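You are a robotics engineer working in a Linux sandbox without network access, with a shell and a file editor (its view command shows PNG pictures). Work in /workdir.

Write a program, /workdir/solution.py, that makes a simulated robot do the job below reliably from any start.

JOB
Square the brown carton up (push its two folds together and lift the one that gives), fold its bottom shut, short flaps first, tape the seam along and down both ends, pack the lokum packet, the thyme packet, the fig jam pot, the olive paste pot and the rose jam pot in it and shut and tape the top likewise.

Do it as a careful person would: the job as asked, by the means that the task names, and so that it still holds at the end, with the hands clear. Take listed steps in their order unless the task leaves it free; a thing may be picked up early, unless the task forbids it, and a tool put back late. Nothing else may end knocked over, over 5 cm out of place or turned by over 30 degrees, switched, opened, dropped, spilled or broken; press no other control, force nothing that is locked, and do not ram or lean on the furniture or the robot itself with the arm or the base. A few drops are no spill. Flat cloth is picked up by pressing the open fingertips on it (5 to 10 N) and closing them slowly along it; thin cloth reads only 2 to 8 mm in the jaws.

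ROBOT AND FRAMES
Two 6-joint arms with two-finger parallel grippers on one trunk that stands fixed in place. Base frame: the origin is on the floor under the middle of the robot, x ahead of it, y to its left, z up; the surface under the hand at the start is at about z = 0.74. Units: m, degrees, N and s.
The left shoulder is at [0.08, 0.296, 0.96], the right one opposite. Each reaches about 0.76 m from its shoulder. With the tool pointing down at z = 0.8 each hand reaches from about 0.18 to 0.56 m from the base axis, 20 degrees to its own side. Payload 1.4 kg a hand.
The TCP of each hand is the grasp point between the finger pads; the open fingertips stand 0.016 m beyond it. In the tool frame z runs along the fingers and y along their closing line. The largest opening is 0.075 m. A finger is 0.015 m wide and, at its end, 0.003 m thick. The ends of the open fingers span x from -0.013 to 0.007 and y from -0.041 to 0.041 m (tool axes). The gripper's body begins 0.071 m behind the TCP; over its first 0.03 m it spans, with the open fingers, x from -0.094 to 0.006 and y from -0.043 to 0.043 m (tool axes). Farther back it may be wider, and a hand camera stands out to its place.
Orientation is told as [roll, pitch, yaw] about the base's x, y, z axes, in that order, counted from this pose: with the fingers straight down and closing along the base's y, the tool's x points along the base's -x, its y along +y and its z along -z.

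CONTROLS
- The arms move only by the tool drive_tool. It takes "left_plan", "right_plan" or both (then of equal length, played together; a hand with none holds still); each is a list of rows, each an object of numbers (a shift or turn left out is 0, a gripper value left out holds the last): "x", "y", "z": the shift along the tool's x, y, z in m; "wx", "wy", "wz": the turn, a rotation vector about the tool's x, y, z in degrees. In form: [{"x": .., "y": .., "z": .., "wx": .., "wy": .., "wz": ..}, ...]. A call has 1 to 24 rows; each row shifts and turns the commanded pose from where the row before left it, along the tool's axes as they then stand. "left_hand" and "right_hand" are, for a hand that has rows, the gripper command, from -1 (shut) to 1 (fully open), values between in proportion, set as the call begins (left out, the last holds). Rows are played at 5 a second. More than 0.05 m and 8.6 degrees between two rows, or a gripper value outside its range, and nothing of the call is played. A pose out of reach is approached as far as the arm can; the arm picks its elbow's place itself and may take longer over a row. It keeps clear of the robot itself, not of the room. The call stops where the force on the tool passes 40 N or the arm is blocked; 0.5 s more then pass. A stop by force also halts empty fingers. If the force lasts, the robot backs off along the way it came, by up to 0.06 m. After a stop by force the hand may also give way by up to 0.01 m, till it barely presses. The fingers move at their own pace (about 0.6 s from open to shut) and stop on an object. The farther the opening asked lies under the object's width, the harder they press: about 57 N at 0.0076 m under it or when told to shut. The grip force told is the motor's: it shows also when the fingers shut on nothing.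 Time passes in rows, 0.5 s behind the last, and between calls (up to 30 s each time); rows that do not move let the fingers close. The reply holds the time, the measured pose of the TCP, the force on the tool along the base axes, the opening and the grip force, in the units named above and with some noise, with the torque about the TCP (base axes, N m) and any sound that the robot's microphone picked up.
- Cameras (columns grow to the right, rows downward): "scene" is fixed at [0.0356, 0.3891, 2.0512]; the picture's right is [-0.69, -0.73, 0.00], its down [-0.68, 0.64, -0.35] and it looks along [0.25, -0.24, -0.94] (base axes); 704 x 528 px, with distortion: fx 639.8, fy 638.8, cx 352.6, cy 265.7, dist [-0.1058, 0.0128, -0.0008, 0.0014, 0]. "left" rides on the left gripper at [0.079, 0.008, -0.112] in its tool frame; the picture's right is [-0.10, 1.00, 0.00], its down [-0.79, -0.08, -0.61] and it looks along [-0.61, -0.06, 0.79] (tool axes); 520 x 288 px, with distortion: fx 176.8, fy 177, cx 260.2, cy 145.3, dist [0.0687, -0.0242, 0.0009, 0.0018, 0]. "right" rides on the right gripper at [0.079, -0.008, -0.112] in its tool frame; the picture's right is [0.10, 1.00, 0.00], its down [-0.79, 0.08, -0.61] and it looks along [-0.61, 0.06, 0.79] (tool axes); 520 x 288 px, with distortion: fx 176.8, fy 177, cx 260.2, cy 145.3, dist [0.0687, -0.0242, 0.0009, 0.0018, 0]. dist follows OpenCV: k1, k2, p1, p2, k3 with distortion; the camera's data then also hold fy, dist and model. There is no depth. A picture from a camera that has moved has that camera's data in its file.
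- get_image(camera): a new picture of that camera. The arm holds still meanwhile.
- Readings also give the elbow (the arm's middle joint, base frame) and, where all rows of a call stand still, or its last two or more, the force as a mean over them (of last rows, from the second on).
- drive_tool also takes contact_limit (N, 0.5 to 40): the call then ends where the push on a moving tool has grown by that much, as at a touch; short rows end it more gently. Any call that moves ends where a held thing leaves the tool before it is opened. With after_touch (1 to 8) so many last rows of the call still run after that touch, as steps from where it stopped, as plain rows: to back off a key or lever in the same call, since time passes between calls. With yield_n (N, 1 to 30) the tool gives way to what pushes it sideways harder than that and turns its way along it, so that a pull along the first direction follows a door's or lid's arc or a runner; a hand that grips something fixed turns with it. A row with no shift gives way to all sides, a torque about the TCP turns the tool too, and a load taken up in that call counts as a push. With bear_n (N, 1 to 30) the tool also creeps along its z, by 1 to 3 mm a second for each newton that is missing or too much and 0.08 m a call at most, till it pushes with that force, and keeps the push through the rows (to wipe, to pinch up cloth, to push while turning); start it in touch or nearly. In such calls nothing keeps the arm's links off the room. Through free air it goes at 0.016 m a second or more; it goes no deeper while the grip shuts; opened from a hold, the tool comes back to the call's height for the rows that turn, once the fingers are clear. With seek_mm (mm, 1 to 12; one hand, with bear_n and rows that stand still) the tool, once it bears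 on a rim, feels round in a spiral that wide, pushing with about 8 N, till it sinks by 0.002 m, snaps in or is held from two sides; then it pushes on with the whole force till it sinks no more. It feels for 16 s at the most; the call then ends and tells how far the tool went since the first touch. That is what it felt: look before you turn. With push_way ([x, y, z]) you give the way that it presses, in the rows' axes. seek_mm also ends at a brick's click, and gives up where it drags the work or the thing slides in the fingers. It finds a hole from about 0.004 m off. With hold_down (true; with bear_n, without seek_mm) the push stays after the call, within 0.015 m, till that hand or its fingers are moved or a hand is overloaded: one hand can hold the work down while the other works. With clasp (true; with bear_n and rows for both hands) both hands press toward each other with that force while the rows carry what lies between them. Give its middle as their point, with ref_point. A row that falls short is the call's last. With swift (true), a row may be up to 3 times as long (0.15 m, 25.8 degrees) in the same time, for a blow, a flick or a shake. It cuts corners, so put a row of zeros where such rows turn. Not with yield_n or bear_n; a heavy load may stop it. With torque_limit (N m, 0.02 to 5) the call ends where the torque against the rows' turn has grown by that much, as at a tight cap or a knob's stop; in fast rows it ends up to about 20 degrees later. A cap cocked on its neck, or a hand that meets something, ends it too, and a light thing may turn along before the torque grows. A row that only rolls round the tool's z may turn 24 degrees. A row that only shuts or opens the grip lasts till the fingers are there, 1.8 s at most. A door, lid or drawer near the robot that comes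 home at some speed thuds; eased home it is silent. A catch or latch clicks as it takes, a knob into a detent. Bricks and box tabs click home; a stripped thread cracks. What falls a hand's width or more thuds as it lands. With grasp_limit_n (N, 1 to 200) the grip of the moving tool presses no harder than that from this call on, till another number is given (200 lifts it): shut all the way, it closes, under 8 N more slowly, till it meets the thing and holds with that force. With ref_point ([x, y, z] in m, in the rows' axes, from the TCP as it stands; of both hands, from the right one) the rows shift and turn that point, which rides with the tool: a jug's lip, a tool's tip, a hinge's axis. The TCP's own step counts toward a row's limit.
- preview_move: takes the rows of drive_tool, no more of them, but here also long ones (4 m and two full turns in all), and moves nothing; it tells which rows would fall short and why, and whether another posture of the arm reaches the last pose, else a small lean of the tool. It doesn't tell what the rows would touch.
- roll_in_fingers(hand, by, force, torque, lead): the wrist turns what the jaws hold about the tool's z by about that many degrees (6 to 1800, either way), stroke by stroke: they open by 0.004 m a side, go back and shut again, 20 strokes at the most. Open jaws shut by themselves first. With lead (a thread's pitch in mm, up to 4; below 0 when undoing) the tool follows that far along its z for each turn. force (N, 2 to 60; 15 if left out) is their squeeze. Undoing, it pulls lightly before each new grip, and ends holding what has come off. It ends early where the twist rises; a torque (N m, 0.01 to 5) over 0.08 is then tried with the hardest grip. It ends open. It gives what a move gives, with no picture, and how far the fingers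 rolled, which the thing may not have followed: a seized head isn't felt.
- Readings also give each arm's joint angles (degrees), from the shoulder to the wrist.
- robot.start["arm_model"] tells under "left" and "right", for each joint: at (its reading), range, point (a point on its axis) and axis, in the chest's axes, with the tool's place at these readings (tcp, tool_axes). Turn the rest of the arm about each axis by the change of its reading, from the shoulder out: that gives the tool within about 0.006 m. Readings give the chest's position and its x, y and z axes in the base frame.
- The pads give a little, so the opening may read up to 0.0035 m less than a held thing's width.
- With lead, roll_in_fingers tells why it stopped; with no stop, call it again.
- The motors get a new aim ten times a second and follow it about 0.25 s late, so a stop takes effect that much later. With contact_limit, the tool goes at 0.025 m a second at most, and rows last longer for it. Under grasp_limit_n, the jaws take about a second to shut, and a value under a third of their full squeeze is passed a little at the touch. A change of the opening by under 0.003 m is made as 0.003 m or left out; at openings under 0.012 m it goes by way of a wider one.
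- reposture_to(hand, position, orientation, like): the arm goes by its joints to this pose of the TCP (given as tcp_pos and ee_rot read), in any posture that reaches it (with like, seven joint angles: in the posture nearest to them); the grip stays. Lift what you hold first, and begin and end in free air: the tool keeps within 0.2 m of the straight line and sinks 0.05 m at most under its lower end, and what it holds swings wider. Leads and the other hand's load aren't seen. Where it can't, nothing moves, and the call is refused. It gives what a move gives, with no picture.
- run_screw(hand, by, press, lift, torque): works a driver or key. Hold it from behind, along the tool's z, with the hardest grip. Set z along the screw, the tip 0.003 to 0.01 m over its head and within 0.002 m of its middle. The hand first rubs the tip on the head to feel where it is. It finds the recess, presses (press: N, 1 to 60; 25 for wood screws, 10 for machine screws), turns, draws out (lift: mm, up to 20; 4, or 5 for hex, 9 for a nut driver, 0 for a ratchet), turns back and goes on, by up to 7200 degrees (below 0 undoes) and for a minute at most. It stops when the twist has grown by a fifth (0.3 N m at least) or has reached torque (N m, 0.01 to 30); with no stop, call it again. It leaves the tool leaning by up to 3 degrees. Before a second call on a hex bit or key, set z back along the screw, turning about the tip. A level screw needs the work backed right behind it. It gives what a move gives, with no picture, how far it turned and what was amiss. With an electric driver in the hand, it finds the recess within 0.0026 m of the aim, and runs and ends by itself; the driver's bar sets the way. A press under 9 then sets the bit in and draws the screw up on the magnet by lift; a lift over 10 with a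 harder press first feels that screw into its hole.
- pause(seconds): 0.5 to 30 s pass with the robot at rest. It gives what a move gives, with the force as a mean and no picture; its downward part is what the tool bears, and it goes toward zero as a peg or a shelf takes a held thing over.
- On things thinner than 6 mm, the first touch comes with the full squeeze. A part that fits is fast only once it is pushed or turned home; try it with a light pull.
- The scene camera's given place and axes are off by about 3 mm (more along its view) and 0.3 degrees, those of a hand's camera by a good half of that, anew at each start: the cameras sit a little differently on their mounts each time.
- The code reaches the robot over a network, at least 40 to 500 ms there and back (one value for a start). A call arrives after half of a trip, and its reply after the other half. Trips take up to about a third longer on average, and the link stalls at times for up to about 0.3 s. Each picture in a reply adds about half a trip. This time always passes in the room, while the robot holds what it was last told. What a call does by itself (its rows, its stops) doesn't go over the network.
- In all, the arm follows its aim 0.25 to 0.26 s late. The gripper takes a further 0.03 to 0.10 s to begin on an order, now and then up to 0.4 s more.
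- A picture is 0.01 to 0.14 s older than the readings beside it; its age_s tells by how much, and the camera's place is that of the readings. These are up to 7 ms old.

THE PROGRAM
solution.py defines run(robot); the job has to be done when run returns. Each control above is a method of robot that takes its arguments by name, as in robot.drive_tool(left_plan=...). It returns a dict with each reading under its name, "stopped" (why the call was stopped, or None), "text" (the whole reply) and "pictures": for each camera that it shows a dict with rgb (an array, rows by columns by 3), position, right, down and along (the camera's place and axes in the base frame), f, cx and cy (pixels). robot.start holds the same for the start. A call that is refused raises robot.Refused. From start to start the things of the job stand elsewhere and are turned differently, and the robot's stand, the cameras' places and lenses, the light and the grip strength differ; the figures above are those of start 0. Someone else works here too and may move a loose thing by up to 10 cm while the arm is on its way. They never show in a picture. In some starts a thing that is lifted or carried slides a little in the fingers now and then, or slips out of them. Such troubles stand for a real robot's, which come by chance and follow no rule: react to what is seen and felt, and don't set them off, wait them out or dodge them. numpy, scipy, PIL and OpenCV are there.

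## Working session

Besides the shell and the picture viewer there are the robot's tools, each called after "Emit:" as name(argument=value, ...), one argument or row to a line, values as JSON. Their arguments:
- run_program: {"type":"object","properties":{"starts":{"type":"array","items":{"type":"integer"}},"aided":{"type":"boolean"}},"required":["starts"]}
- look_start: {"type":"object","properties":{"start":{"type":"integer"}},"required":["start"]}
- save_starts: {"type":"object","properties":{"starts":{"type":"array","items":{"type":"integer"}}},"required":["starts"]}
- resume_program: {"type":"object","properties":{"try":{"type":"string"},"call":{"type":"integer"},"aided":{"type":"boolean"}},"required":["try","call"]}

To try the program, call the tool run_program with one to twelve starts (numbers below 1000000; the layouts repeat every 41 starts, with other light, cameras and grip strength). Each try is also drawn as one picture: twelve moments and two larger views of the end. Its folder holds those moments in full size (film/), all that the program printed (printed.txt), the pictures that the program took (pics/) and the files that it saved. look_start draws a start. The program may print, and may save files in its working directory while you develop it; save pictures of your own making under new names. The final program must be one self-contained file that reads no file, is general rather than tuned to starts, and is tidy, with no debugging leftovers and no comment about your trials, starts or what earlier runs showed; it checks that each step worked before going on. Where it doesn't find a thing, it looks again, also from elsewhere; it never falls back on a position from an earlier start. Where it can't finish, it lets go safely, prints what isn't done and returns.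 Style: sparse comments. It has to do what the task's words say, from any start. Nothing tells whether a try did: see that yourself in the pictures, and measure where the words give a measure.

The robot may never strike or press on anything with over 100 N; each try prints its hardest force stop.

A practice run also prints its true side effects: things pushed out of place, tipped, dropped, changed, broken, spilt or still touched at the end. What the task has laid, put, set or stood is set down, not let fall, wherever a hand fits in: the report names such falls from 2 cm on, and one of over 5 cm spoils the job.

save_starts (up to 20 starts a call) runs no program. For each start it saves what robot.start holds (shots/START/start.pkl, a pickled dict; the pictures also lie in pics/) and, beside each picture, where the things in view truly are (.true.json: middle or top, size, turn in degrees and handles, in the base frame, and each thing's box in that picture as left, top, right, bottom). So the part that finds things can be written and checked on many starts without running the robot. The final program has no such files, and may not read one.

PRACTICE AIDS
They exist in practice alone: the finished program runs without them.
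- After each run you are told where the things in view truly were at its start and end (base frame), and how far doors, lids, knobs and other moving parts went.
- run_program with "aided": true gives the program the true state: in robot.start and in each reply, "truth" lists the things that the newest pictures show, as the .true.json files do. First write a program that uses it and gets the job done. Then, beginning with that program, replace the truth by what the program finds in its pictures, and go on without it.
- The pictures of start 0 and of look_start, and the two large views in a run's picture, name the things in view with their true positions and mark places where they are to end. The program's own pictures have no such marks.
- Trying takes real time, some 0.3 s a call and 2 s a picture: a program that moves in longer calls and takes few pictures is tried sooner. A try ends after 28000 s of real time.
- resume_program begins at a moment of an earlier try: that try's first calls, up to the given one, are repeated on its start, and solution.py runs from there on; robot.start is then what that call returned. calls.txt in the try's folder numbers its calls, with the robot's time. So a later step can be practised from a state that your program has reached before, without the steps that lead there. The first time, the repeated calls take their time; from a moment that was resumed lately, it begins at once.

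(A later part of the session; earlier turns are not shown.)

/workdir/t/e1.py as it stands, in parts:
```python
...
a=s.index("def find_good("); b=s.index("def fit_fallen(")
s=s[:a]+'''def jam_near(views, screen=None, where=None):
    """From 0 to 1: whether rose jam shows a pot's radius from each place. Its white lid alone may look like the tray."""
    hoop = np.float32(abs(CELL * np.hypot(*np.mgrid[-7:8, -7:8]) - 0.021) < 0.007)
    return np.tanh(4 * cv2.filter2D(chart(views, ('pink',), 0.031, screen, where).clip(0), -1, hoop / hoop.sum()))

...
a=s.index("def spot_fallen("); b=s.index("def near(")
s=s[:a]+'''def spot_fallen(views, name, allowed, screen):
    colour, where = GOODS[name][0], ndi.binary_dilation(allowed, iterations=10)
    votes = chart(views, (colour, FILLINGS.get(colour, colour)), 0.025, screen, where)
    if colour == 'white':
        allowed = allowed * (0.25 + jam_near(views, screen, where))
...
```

View /workdir/v/a.png

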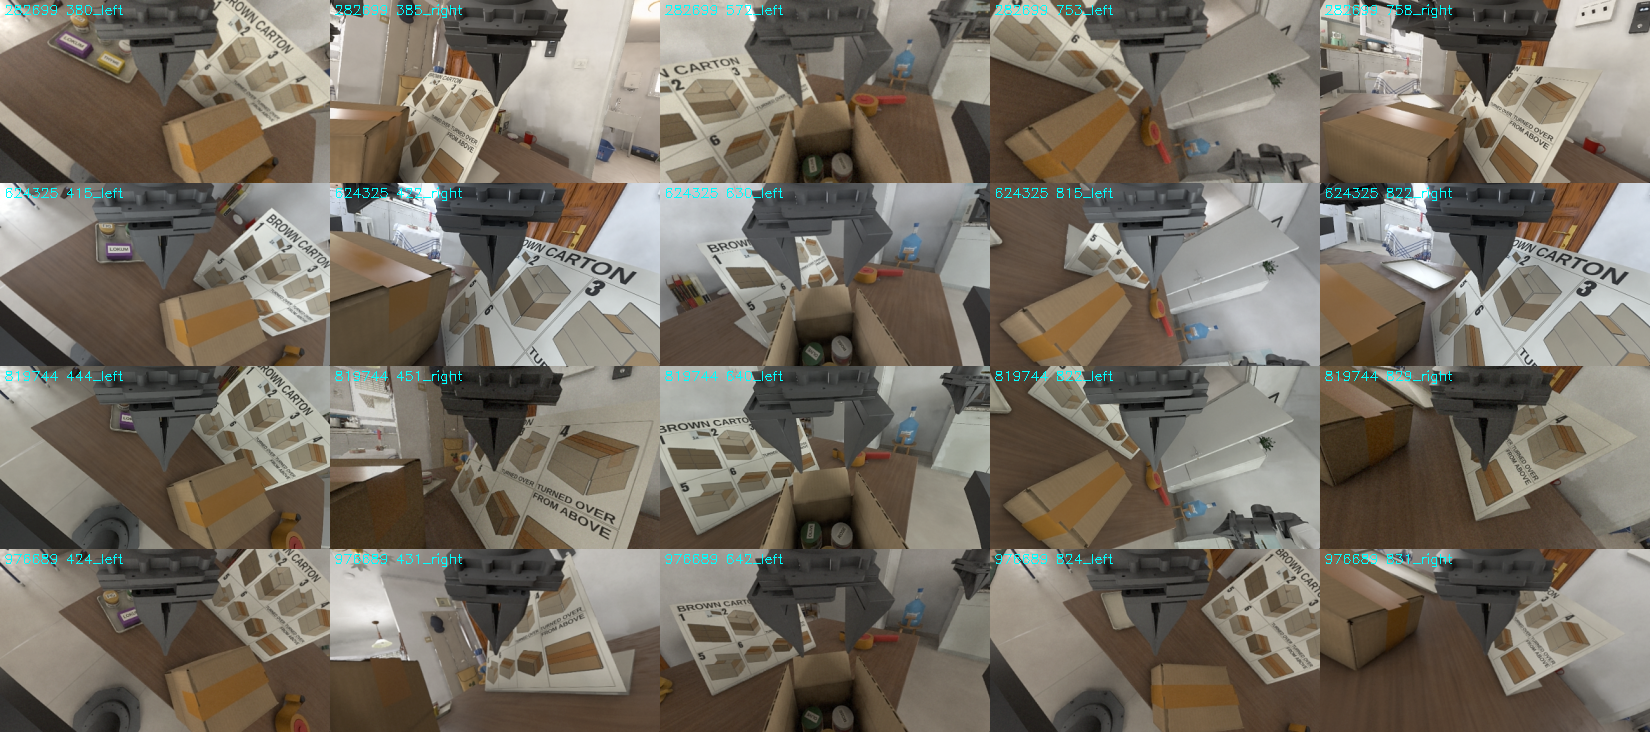

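```bash
cd /workdir && python chk.py 099 813556 644186 389671 908574 && cp v/a.png v/b.png && python - <<'EOF'
import cv2,glob,numpy as np
L=[('282699','385_right'),('282699','758_right'),('819744','451_right'),('976689','431_right'),('976689','824_left'),('819744','829_right')]
ims=[]
for s,n in L:
    f=glob.glob(f'runs/099_start{s}/pics/*{n}.png')[0]; im=cv2.imread(f)[::-1,::-1]
    im=(255*(im/255.)**.65).astype(np.uint8).copy(); cv2.putText(im,s+' '+n,(4,14),0,.5,(255,255,0),1); ims.append(im)
cv2.imwrite('v/a.png',np.vstack([np.hstack(ims[:3]),np.hstack(ims[3:])]))
EOF
```

```text
099_start389671 tapings 2 pauses 10
099_start644186 tapings 2 pauses 10
099_start813556 tapings 2 pauses 10
099_start908574 tapings 2 pauses 10
```

View /workdir/v/b.png

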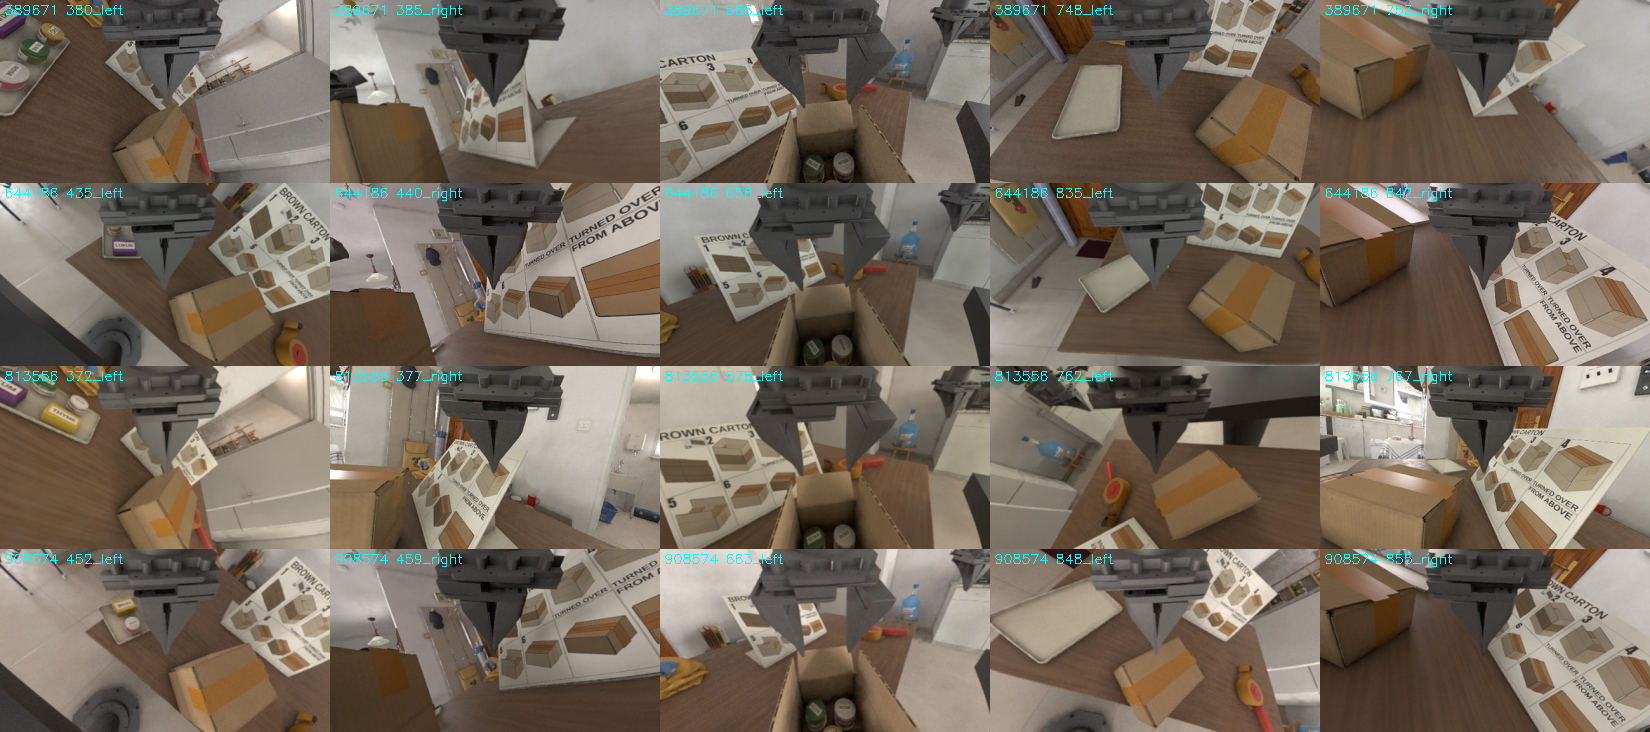

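View /workdir/v/a.png

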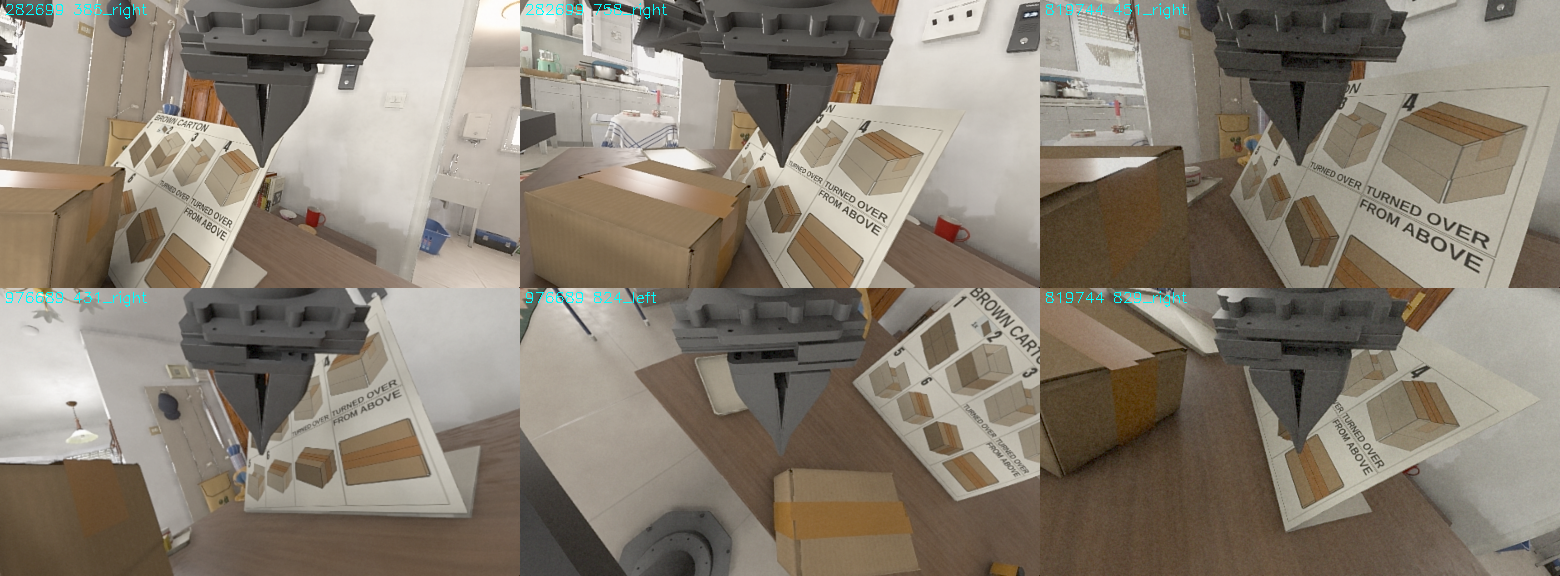

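```bash
cd /workdir && ls runs/099_start819744/film | tail -5; python - <<'EOF'
import cv2,glob,numpy as np,os
ims=[]
for d in sorted(glob.glob('runs/099_*')):
    F=sorted(glob.glob(d+'/film/*')); im=cv2.imread(F[-1]); im=cv2.resize(im,(420,int(420*im.shape[0]/im.shape[1])),interpolation=cv2.INTER_AREA)
    cv2.putText(im,d.split('start')[1],(4,im.shape[0]-6),0,.5,(255,255,0),1); ims.append(im)
cv2.imwrite('v/a.png',np.vstack([np.hstack(ims[:4]),np.hstack(ims[4:])]))
EOF
```

```text
07_1100s.png
08_1184s.png
09_1281s.png
10_1312s.png
11_1345s.png
```

View /workdir/v/a.png

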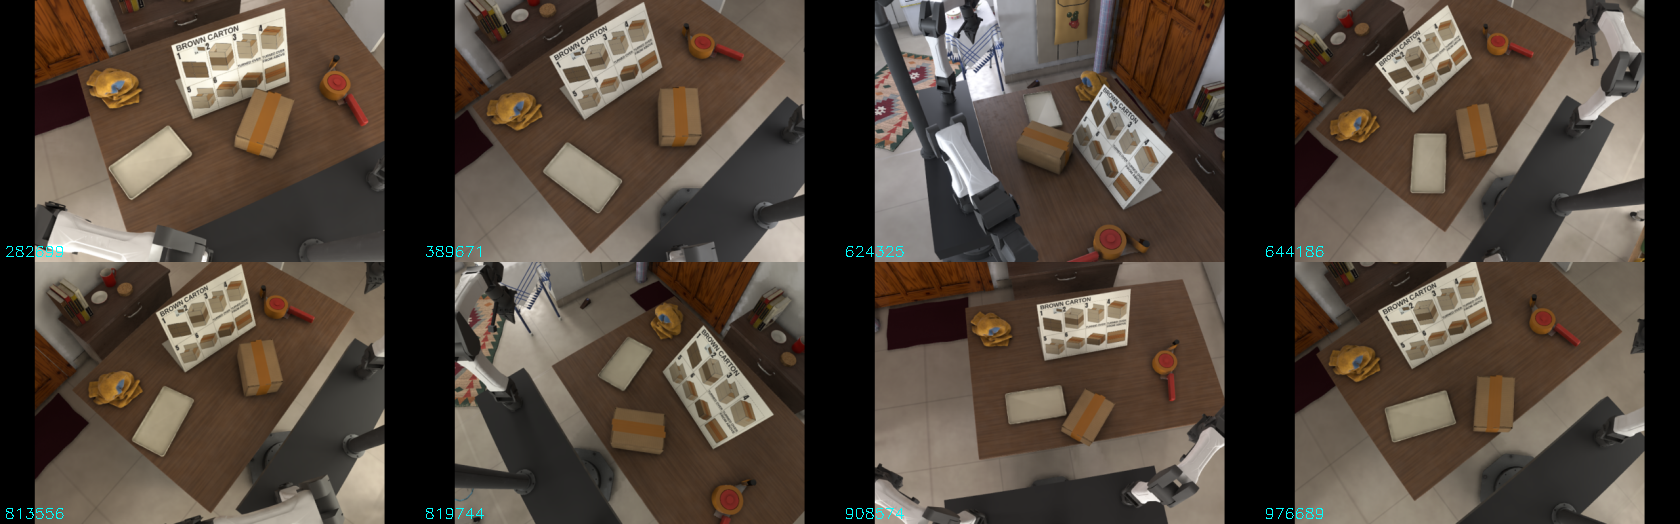

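Emit:
run_program(
  starts=[939933,945097,227746,538538,593019,117449,129641,518825],
)

```text
start 939933: the program ran to its end; ended at 1499 s after 805 calls; force stops 0; side effects: none; picture: runs/100_start939933/film.png
truly, at the start (base frame, m): brown carton middle [0.303, -0.123, 0.742], turned -87.0 degrees; lokum packet middle [0.338, 0.137, 0.759], turned 19.0 degrees; brown carton inside top [0.258, -0.125, 0.813], turned -87.0 degrees; thyme packet middle [0.452, 0.176, 0.761], turned 19.0 degrees; fig jam pot middle [0.285, 0.201, 0.765], turned 19.0 degrees; olive paste pot middle [0.36, 0.227, 0.765], turned 19.0 degrees; rose jam pot middle [0.436, 0.253, 0.765], turned 19.0 degrees; brown carton left wall middle [0.301, -0.093, 0.748], turned to 2.0 degrees (shut 90.0, open 0.0); brown carton left bottom flap middle [0.219, -0.097, 0.748], turned to 0.0 degrees (shut 90.0, open 0.0); brown carton front bottom flap middle [0.216, -0.128, 0.742], turned to 0.0 degrees (shut 90.0, open 0.0); brown carton left top flap middle [0.383, -0.088, 0.748], turned to 0.0 degrees (shut 90.0, open 0.0); brown carton front top flap middle [0.389, -0.118, 0.742], turned to 0.0 degrees (shut 90.0, open 0.0); cream gift tray middle [0.387, 0.196, 0.746], turned 19.0 degrees; brown carton back wall middle [0.31, -0.262, 0.751], turned to 178.0 degrees (shut 90.0, open 0.0); brown carton back bottom flap middle [0.224, -0.267, 0.751], turned to 0.0 degrees (shut 90.0, open 0.0); brown carton back top flap middle [0.397, -0.257, 0.751], turned to 0.0 degrees (shut 90.0, open 0.0)
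truly, at the end (base frame, m): brown carton middle [0.333, -0.116, 0.792], turned 131.0 degrees
truly, parts that move: brown carton left wall turns from 90 (shut) to 0 (open) degrees: 2 at the start, 2 to 115.9 on the way, 87.2 at the end; brown carton left bottom flap turns from 90 (shut) to 0 (open) degrees: 0 at the start, -0.1 to 150.3 on the way, 89.7 at the end; brown carton front bottom flap turns from 90 (shut) to 0 (open) degrees: 0 at the start, -3.3 to 90.3 on the way, 90 at the end; brown carton left top flap turns from 90 (shut) to 0 (open) degrees: 0 at the start, -67.9 to 127 on the way, 90 at the end; brown carton front top flap turns from 90 (shut) to 0 (open) degrees: 0 at the start, -3.2 to 90.3 on the way, 90.3 at the end; brown carton back wall turns from 90 (shut) to 0 (open) degrees: 178 at the start, 64.1 to 178 on the way, 92.8 at the end; brown carton back bottom flap turns from 90 (shut) to 0 (open) degrees: 0 at the start, -3 to 90.6 on the way, 90 at the end; brown carton back top flap turns from 90 (shut) to 0 (open) degrees: 0 at the start, -4.4 to 90.6 on the way, 90.3 at the end
The carton is packed and taped.

start 945097: the program ran to its end; ended at 1545 s after 809 calls; force stops 0; side effects: none; picture: runs/100_start945097/film.png
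truly, at the start (base frame, m): brown carton middle [0.39, -0.164, 0.742], turned -87.0 degrees; lokum packet middle [0.533, 0.316, 0.759], turned -124.0 degrees; brown carton inside top [0.345, -0.166, 0.813], turned -87.0 degrees; thyme packet middle [0.467, 0.216, 0.761], turned -124.0 degrees; fig jam pot middle [0.615, 0.297, 0.765], turned -124.0 degrees; olive paste pot middle [0.571, 0.231, 0.765], turned -124.0 degrees; rose jam pot middle [0.526, 0.164, 0.765], turned -124.0 degrees; brown carton left bottom flap middle [0.306, -0.138, 0.748], turned to 0.0 degrees (shut 90.0, open 0.0); brown carton front bottom flap middle [0.303, -0.168, 0.742], turned to 0.0 degrees (shut 90.0, open 0.0); brown carton left wall middle [0.388, -0.134, 0.748], turned to 2.0 degrees (shut 90.0, open 0.0); brown carton left top flap middle [0.47, -0.129, 0.748], turned to 0.0 degrees (shut 90.0, open 0.0); brown carton front top flap middle [0.476, -0.159, 0.742], turned to 0.0 degrees (shut 90.0, open 0.0); brown carton back bottom flap middle [0.311, -0.308, 0.751], turned to 0.0 degrees (shut 90.0, open 0.0); brown carton back wall middle [0.397, -0.303, 0.751], turned to 178.0 degrees (shut 90.0, open 0.0); brown carton right bottom flap middle [0.316, -0.338, 0.744], turned to -0.0 degrees (shut 90.0, open 0.0); brown carton right wall middle [0.399, -0.334, 0.744], turned to 2.0 degrees (shut 90.0, open 0.0)
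truly, at the end (base frame, m): brown carton middle [0.369, -0.131, 0.792], turned 135.0 degrees
truly, parts that move: brown carton left bottom flap turns from 90 (shut) to 0 (open) degrees: 0 at the start, 0 to 148.6 on the way, 89.7 at the end; brown carton front bottom flap turns from 90 (shut) to 0 (open) degrees: 0 at the start, -3.8 to 90.3 on the way, 90 at the end; brown carton left wall turns from 90 (shut) to 0 (open) degrees: 2 at the start, 2 to 116.1 on the way, 87.2 at the end; brown carton left top flap turns from 90 (shut) to 0 (open) degrees: 0 at the start, -71.1 to 125.1 on the way, 90 at the end; brown carton front top flap turns from 90 (shut) to 0 (open) degrees: 0 at the start, -3.6 to 90.3 on the way, 90.3 at the end; brown carton back bottom flap turns from 90 (shut) to 0 (open) degrees: 0 at the start, -2.7 to 90.7 on the way, 90 at the end; brown carton back wall turns from 90 (shut) to 0 (open) degrees: 178 at the start, 63.9 to 178 on the way, 92.8 at the end; brown carton right bottom flap turns from 90 (shut) to 0 (open) degrees: -0 at the start, -0.2 to 138.8 on the way, 89.7 at the end
The carton is packed and taped.

start 227746: the program ran to its end; ended at 1479 s after 904 calls; force stops 0; side effects: none; picture: runs/100_start227746/film.png
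truly, at the start (base frame, m): brown carton middle [0.513, -0.304, 0.742], turned -124.0 degrees; lokum packet middle [0.663, 0.159, 0.759], turned 159.0 degrees; brown carton inside top [0.476, -0.279, 0.813], turned -124.0 degrees; thyme packet middle [0.551, 0.201, 0.761], turned 159.0 degrees; fig jam pot middle [0.664, 0.075, 0.765], turned 159.0 degrees; olive paste pot middle [0.589, 0.103, 0.765], turned 159.0 degrees; rose jam pot middle [0.514, 0.131, 0.765], turned 159.0 degrees; brown carton front bottom flap middle [0.441, -0.256, 0.742], turned to 0.0 degrees (shut 90.0, open 0.0); brown carton left bottom flap middle [0.461, -0.233, 0.748], turned to 0.0 degrees (shut 90.0, open 0.0); brown carton back bottom flap middle [0.363, -0.372, 0.751], turned to 0.0 degrees (shut 90.0, open 0.0); brown carton right bottom flap middle [0.349, -0.399, 0.744], turned to -0.0 degrees (shut 90.0, open 0.0); brown carton left wall middle [0.529, -0.279, 0.748], turned to 2.0 degrees (shut 90.0, open 0.0); brown carton back wall middle [0.434, -0.42, 0.751], turned to 178.0 degrees (shut 90.0, open 0.0); brown carton right wall middle [0.417, -0.445, 0.744], turned to 2.0 degrees (shut 90.0, open 0.0); brown carton left top flap middle [0.598, -0.326, 0.748], turned to 0.0 degrees (shut 90.0, open 0.0); brown carton front top flap middle [0.584, -0.353, 0.742], turned to 0.0 degrees (shut 90.0, open 0.0)
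truly, at the end (base frame, m): brown carton middle [0.369, -0.133, 0.792], turned 134.0 degrees; red tape gun middle [0.534, -0.652, 0.769], turned 24.0 degrees
truly, parts that move: brown carton front bottom flap turns from 90 (shut) to 0 (open) degrees: 0 at the start, -3.1 to 90.4 on the way, 89.9 at the end; brown carton left bottom flap turns from 90 (shut) to 0 (open) degrees: 0 at the start, 0 to 143.5 on the way, 89.7 at the end; brown carton back bottom flap turns from 90 (shut) to 0 (open) degrees: 0 at the start, -2.3 to 90.6 on the way, 89.9 at the end; brown carton right bottom flap turns from 90 (shut) to 0 (open) degrees: -0 at the start, -0.2 to 137.3 on the way, 89.7 at the end; brown carton left wall turns from 90 (shut) to 0 (open) degrees: 2 at the start, 2 to 114.2 on the way, 87.2 at the end; brown carton back wall turns from 90 (shut) to 0 (open) degrees: 178 at the start, 65.8 to 178 on the way, 92.8 at the end; brown carton right wall turns from 90 (shut) to 0 (open) degrees: 2 at the start, 2 to 114.2 on the way, 87.2 at the end; brown carton left top flap turns from 90 (shut) to 0 (open) degrees: 0 at the start, -67.6 to 122.1 on the way, 89.8 at the end
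The carton is packed and taped.

start 538538: the program ran to its end; ended at 1479 s after 864 calls; force stops 0; side effects: none; picture: runs/100_start538538/film.png
truly, at the start (base frame, m): brown carton middle [0.555, -0.207, 0.742], turned -119.0 degrees; lokum packet middle [0.678, 0.186, 0.759], turned 162.0 degrees; brown carton inside top [0.516, -0.186, 0.813], turned -119.0 degrees; thyme packet middle [0.564, 0.223, 0.761], turned 162.0 degrees; fig jam pot middle [0.683, 0.103, 0.765], turned 162.0 degrees; olive paste pot middle [0.607, 0.127, 0.765], turned 162.0 degrees; rose jam pot middle [0.531, 0.152, 0.765], turned 162.0 degrees; brown carton back bottom flap middle [0.411, -0.287, 0.751], turned to 0.0 degrees (shut 90.0, open 0.0); brown carton front bottom flap middle [0.479, -0.165, 0.742], turned to 0.0 degrees (shut 90.0, open 0.0); brown carton left bottom flap middle [0.497, -0.141, 0.748], turned to 0.0 degrees (shut 90.0, open 0.0); brown carton right bottom flap middle [0.4, -0.316, 0.744], turned to -0.0 degrees (shut 90.0, open 0.0); brown carton back wall middle [0.486, -0.33, 0.751], turned to 178.0 degrees (shut 90.0, open 0.0); brown carton left wall middle [0.569, -0.181, 0.748], turned to 2.0 degrees (shut 90.0, open 0.0); brown carton back top flap middle [0.562, -0.372, 0.751], turned to 0.0 degrees (shut 90.0, open 0.0); brown carton left top flap middle [0.641, -0.221, 0.748], turned to 0.0 degrees (shut 90.0, open 0.0); brown carton front top flap middle [0.63, -0.25, 0.742], turned to 0.0 degrees (shut 90.0, open 0.0)
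truly, at the end (base frame, m): brown carton middle [0.378, -0.129, 0.792], turned 137.0 degrees; red tape gun middle [0.559, -0.602, 0.769], turned 12.0 degrees
truly, parts that move: brown carton back bottom flap turns from 90 (shut) to 0 (open) degrees: 0 at the start, -3.1 to 90.5 on the way, 90 at the end; brown carton front bottom flap turns from 90 (shut) to 0 (open) degrees: 0 at the start, -2.9 to 90.3 on the way, 90 at the end; brown carton left bottom flap turns from 90 (shut) to 0 (open) degrees: 0 at the start, 0 to 139.6 on the way, 89.7 at the end; brown carton right bottom flap turns from 90 (shut) to 0 (open) degrees: -0 at the start, -0 to 137.5 on the way, 89.7 at the end; brown carton back wall turns from 90 (shut) to 0 (open) degrees: 178 at the start, 64.9 to 178 on the way, 92.8 at the end; brown carton left wall turns from 90 (shut) to 0 (open) degrees: 2 at the start, 2 to 115.2 on the way, 87.2 at the end; brown carton back top flap turns from 90 (shut) to 0 (open) degrees: 0 at the start, -2.3 to 90.6 on the way, 90.3 at the end; brown carton left top flap turns from 90 (shut) to 0 (open) degrees: 0 at the start, -71 to 119.7 on the way, 90 at the end
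The carton is packed and taped.

start 593019: the program ran to its end; ended at 1304 s after 806 calls; force stops 0; side effects: none; picture: runs/100_start593019/film.png
truly, at the start (base frame, m): brown carton middle [0.539, -0.136, 0.742], turned -95.0 degrees; lokum packet middle [0.539, 0.237, 0.759], turned 1.0 degrees; brown carton inside top [0.494, -0.132, 0.813], turned -95.0 degrees; thyme packet middle [0.659, 0.239, 0.761], turned 1.0 degrees; fig jam pot middle [0.508, 0.314, 0.765], turned 1.0 degrees; olive paste pot middle [0.588, 0.316, 0.765], turned 1.0 degrees; rose jam pot middle [0.668, 0.317, 0.765], turned 1.0 degrees; brown carton left bottom flap middle [0.459, -0.098, 0.748], turned to 0.0 degrees (shut 90.0, open 0.0); brown carton front bottom flap middle [0.453, -0.128, 0.742], turned to 0.0 degrees (shut 90.0, open 0.0); brown carton back bottom flap middle [0.44, -0.267, 0.751], turned to 0.0 degrees (shut 90.0, open 0.0); brown carton left wall middle [0.541, -0.106, 0.748], turned to 2.0 degrees (shut 90.0, open 0.0); brown carton back wall middle [0.526, -0.275, 0.751], turned to 178.0 degrees (shut 90.0, open 0.0); brown carton left top flap middle [0.623, -0.113, 0.748], turned to 0.0 degrees (shut 90.0, open 0.0); brown carton front top flap middle [0.624, -0.143, 0.742], turned to 0.0 degrees (shut 90.0, open 0.0); brown carton back top flap middle [0.612, -0.283, 0.751], turned to 0.0 degrees (shut 90.0, open 0.0)
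truly, at the end (base frame, m): brown carton middle [0.364, -0.134, 0.792], turned 137.0 degrees; red tape gun middle [0.534, -0.518, 0.769], turned 8.0 degrees
truly, parts that move: brown carton left bottom flap turns from 90 (shut) to 0 (open) degrees: 0 at the start, 0 to 141.7 on the way, 89.7 at the end; brown carton front bottom flap turns from 90 (shut) to 0 (open) degrees: 0 at the start, -3.4 to 90.3 on the way, 90 at the end; brown carton back bottom flap turns from 90 (shut) to 0 (open) degrees: 0 at the start, -3 to 90.4 on the way, 90 at the end; brown carton left wall turns from 90 (shut) to 0 (open) degrees: 2 at the start, 2 to 114.2 on the way, 87.2 at the end; brown carton back wall turns from 90 (shut) to 0 (open) degrees: 178 at the start, 65.8 to 178 on the way, 92.8 at the end; brown carton left top flap turns from 90 (shut) to 0 (open) degrees: 0 at the start, -67.6 to 119.5 on the way, 90 at the end; brown carton front top flap turns from 90 (shut) to 0 (open) degrees: 0 at the start, -2.9 to 90.3 on the way, 90.3 at the end; brown carton back top flap turns from 90 (shut) to 0 (open) degrees: 0 at the start, 0 to 90.4 on the way, 90.3 at the end
The carton is packed and taped.

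start 117449: the program ran to its end; ended at 1421 s after 847 calls; force stops 0; side effects: none; picture: runs/100_start117449/film.png
truly, at the start (base frame, m): brown carton middle [0.429, -0.182, 0.742], turned -88.0 degrees; lokum packet middle [0.47, 0.178, 0.759], turned 3.0 degrees; brown carton inside top [0.385, -0.183, 0.813], turned -88.0 degrees; thyme packet middle [0.59, 0.185, 0.761], turned 3.0 degrees; fig jam pot middle [0.436, 0.254, 0.765], turned 3.0 degrees; olive paste pot middle [0.515, 0.258, 0.765], turned 3.0 degrees; rose jam pot middle [0.595, 0.263, 0.765], turned 3.0 degrees; brown carton left bottom flap middle [0.346, -0.154, 0.748], turned to 0.0 degrees (shut 90.0, open 0.0); brown carton front bottom flap middle [0.343, -0.184, 0.742], turned to 0.0 degrees (shut 90.0, open 0.0); brown carton left wall middle [0.429, -0.152, 0.748], turned to 2.0 degrees (shut 90.0, open 0.0); brown carton back bottom flap middle [0.347, -0.324, 0.751], turned to 0.0 degrees (shut 90.0, open 0.0); brown carton left top flap middle [0.511, -0.149, 0.748], turned to 0.0 degrees (shut 90.0, open 0.0); brown carton front top flap middle [0.516, -0.179, 0.742], turned to 0.0 degrees (shut 90.0, open 0.0); brown carton back wall middle [0.434, -0.322, 0.751], turned to 178.0 degrees (shut 90.0, open 0.0); brown carton right bottom flap middle [0.352, -0.354, 0.744], turned to -0.0 degrees (shut 90.0, open 0.0); brown carton right wall middle [0.435, -0.352, 0.744], turned to 2.0 degrees (shut 90.0, open 0.0)
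truly, at the end (base frame, m): brown carton middle [0.373, -0.128, 0.792], turned 135.0 degrees; red tape gun middle [0.486, -0.556, 0.769], turned -2.0 degrees
truly, parts that move: brown carton left bottom flap turns from 90 (shut) to 0 (open) degrees: 0 at the start, 0 to 146.4 on the way, 89.7 at the end; brown carton front bottom flap turns from 90 (shut) to 0 (open) degrees: 0 at the start, -3.1 to 90.3 on the way, 90 at the end; brown carton left wall turns from 90 (shut) to 0 (open) degrees: 2 at the start, 2 to 115.3 on the way, 87.2 at the end; brown carton back bottom flap turns from 90 (shut) to 0 (open) degrees: 0 at the start, -2.6 to 90.4 on the way, 90 at the end; brown carton left top flap turns from 90 (shut) to 0 (open) degrees: 0 at the start, -66.9 to 124 on the way, 89.9 at the end; brown carton front top flap turns from 90 (shut) to 0 (open) degrees: 0 at the start, -2.9 to 90.3 on the way, 90.3 at the end; brown carton back wall turns from 90 (shut) to 0 (open) degrees: 178 at the start, 64.7 to 178 on the way, 92.8 at the end; brown carton right bottom flap turns from 90 (shut) to 0 (open) degrees: -0 at the start, -0 to 135.8 on the way, 89.7 at the end
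The carton is packed and taped.

start 129641: the program ran to its end; ended at 1694 s after 816 calls; force stops 0; side effects: none; picture: runs/100_start129641/film.png
truly, at the start (base frame, m): lokum packet middle [0.623, 0.162, 0.759], turned 156.0 degrees; brown carton inside top [0.557, -0.213, 0.813], turned 179.0 degrees; thyme packet middle [0.513, 0.211, 0.761], turned 156.0 degrees; fig jam pot middle [0.619, 0.079, 0.765], turned 156.0 degrees; olive paste pot middle [0.546, 0.111, 0.765], turned 156.0 degrees; rose jam pot middle [0.473, 0.143, 0.765], turned 156.0 degrees; brown carton right bottom flap middle [0.388, -0.172, 0.744], turned to -0.0 degrees (shut 90.0, open 0.0); brown carton back bottom flap middle [0.418, -0.169, 0.751], turned to 0.0 degrees (shut 90.0, open 0.0); brown carton right wall middle [0.386, -0.254, 0.744], turned to 2.0 degrees (shut 90.0, open 0.0); brown carton back wall middle [0.417, -0.255, 0.751], turned to 178.0 degrees (shut 90.0, open 0.0); brown carton right top flap middle [0.385, -0.337, 0.744], turned to -0.0 degrees (shut 90.0, open 0.0); brown carton back top flap middle [0.415, -0.341, 0.751], turned to 0.0 degrees (shut 90.0, open 0.0); brown carton front bottom flap middle [0.558, -0.171, 0.742], turned to 0.0 degrees (shut 90.0, open 0.0); brown carton left bottom flap middle [0.588, -0.175, 0.748], turned to 0.0 degrees (shut 90.0, open 0.0); brown carton left wall middle [0.587, -0.258, 0.748], turned to 2.0 degrees (shut 90.0, open 0.0); brown carton front top flap middle [0.555, -0.344, 0.742], turned to 0.0 degrees (shut 90.0, open 0.0)
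truly, at the end (base frame, m): brown carton middle [0.372, -0.132, 0.792], turned 137.0 degrees; red tape gun middle [0.573, -0.534, 0.769], turned -10.0 degrees
truly, parts that move: brown carton right bottom flap turns from 90 (shut) to 0 (open) degrees: -0 at the start, -0.5 to 138.2 on the way, 89.7 at the end; brown carton back bottom flap turns from 90 (shut) to 0 (open) degrees: 0 at the start, -2.9 to 90.7 on the way, 90 at the end; brown carton right wall turns from 90 (shut) to 0 (open) degrees: 2 at the start, 2 to 116.2 on the way, 87.2 at the end; brown carton back wall turns from 90 (shut) to 0 (open) degrees: 178 at the start, 63.8 to 178 on the way, 92.8 at the end; brown carton right top flap turns from 90 (shut) to 0 (open) degrees: -0 at the start, -70.1 to 143.7 on the way, 90.1 at the end; brown carton back top flap turns from 90 (shut) to 0 (open) degrees: 0 at the start, 0 to 90.6 on the way, 90.3 at the end; brown carton front bottom flap turns from 90 (shut) to 0 (open) degrees: 0 at the start, -3.6 to 90.3 on the way, 90 at the end; brown carton left bottom flap turns from 90 (shut) to 0 (open) degrees: 0 at the start, 0 to 144.9 on the way, 89.7 at the end
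The carton is packed and taped.

start 518825: the program ran to its end; ended at 1444 s after 858 calls; force stops 0; side effects: none; picture: runs/100_start518825/film.png
truly, at the start (base frame, m): brown carton middle [0.376, -0.063, 0.742], turned -103.0 degrees; lokum packet middle [0.319, 0.28, 0.759], turned -46.0 degrees; brown carton inside top [0.333, -0.053, 0.813], turned -103.0 degrees; thyme packet middle [0.403, 0.195, 0.761], turned -46.0 degrees; fig jam pot middle [0.354, 0.356, 0.765], turned -46.0 degrees; olive paste pot middle [0.41, 0.299, 0.765], turned -46.0 degrees; rose jam pot middle [0.466, 0.242, 0.765], turned -46.0 degrees; brown carton left bottom flap middle [0.303, -0.015, 0.748], turned to 0.0 degrees (shut 90.0, open 0.0); brown carton front bottom flap middle [0.292, -0.044, 0.742], turned to 0.0 degrees (shut 90.0, open 0.0); brown carton left wall middle [0.383, -0.034, 0.748], turned to 2.0 degrees (shut 90.0, open 0.0); cream gift tray middle [0.393, 0.262, 0.746], turned -46.0 degrees; brown carton back bottom flap middle [0.261, -0.18, 0.751], turned to 0.0 degrees (shut 90.0, open 0.0); brown carton back wall middle [0.346, -0.199, 0.751], turned to 178.0 degrees (shut 90.0, open 0.0); brown carton right bottom flap middle [0.259, -0.211, 0.744], turned to -0.0 degrees (shut 90.0, open 0.0); brown carton left top flap middle [0.464, -0.052, 0.748], turned to 0.0 degrees (shut 90.0, open 0.0); brown carton front top flap middle [0.461, -0.082, 0.742], turned to 0.0 degrees (shut 90.0, open 0.0)
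truly, at the end (base frame, m): brown carton middle [0.365, -0.133, 0.792], turned 135.0 degrees; red tape gun middle [0.45, -0.431, 0.769], turned 6.0 degrees; cream gift tray middle [0.397, 0.264, 0.746], turned -44.0 degrees
truly, parts that move: brown carton left bottom flap turns from 90 (shut) to 0 (open) degrees: 0 at the start, 0 to 148.8 on the way, 89.7 at the end; brown carton front bottom flap turns from 90 (shut) to 0 (open) degrees: 0 at the start, -2.6 to 90.3 on the way, 90 at the end; brown carton left wall turns from 90 (shut) to 0 (open) degrees: 2 at the start, 2 to 116.7 on the way, 87.2 at the end; brown carton back bottom flap turns from 90 (shut) to 0 (open) degrees: 0 at the start, -3.1 to 90.6 on the way, 90 at the end; brown carton back wall turns from 90 (shut) to 0 (open) degrees: 178 at the start, 63.3 to 178 on the way, 92.8 at the end; brown carton right bottom flap turns from 90 (shut) to 0 (open) degrees: -0 at the start, -0.1 to 137.5 on the way, 89.7 at the end; brown carton left top flap turns from 90 (shut) to 0 (open) degrees: 0 at the start, -70.1 to 126.1 on the way, 90 at the end; brown carton front top flap turns from 90 (shut) to 0 (open) degrees: 0 at the start, -2.9 to 90.3 on the way, 90.3 at the end
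The carton is packed and taped.
```

```bash
cd /workdir && cmp solution.py old/solution_099.py && echo same && python chk.py 100 939933 945097 227746 538538 && cp v/a.png v/b.png && python chk.py 100 593019 117449 129641 518825 && cp v/a.png v/c.png && python - <<'EOF'
import cv2,glob,numpy as np,os
ims=[]
for d in sorted(glob.glob('runs/100_*')):
    F=sorted(glob.glob(d+'/film/*')); im=cv2.imread(F[-1]); im=cv2.resize(im,(420,int(420*im.shape[0]/im.shape[1])),interpolation=cv2.INTER_AREA)
    cv2.putText(im,d.split('start')[1],(4,im.shape[0]-6),0,.5,(255,255,0),1); ims.append(im)
cv2.imwrite('v/a.png',np.vstack([np.hstack(ims[:4]),np.hstack(ims[4:])]))
EOF
head -3 runs/100_start939933/calls.txt; cat runs/099_*/printed.txt runs/100_*/printed.txt | sort | uniq -c; ls runs/100_start939933
```

```text
same
100_start227746 tapings 2 pauses 10
100_start538538 tapings 2 pauses 10
100_start939933 tapings 2 pauses 10
100_start945097 tapings 2 pauses 10
100_start117449 tapings 2 pauses 10
100_start129641 tapings 2 pauses 10
100_start518825 tapings 2 pauses 10
100_start593019 tapings 2 pauses 10
1 4.9 s drive_tool
2 9.5 s drive_tool
3 9.8 s get_image
     16 The carton is packed and taped.
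calls.txt
film
film.png
pics
printed.txt
solution.py
```

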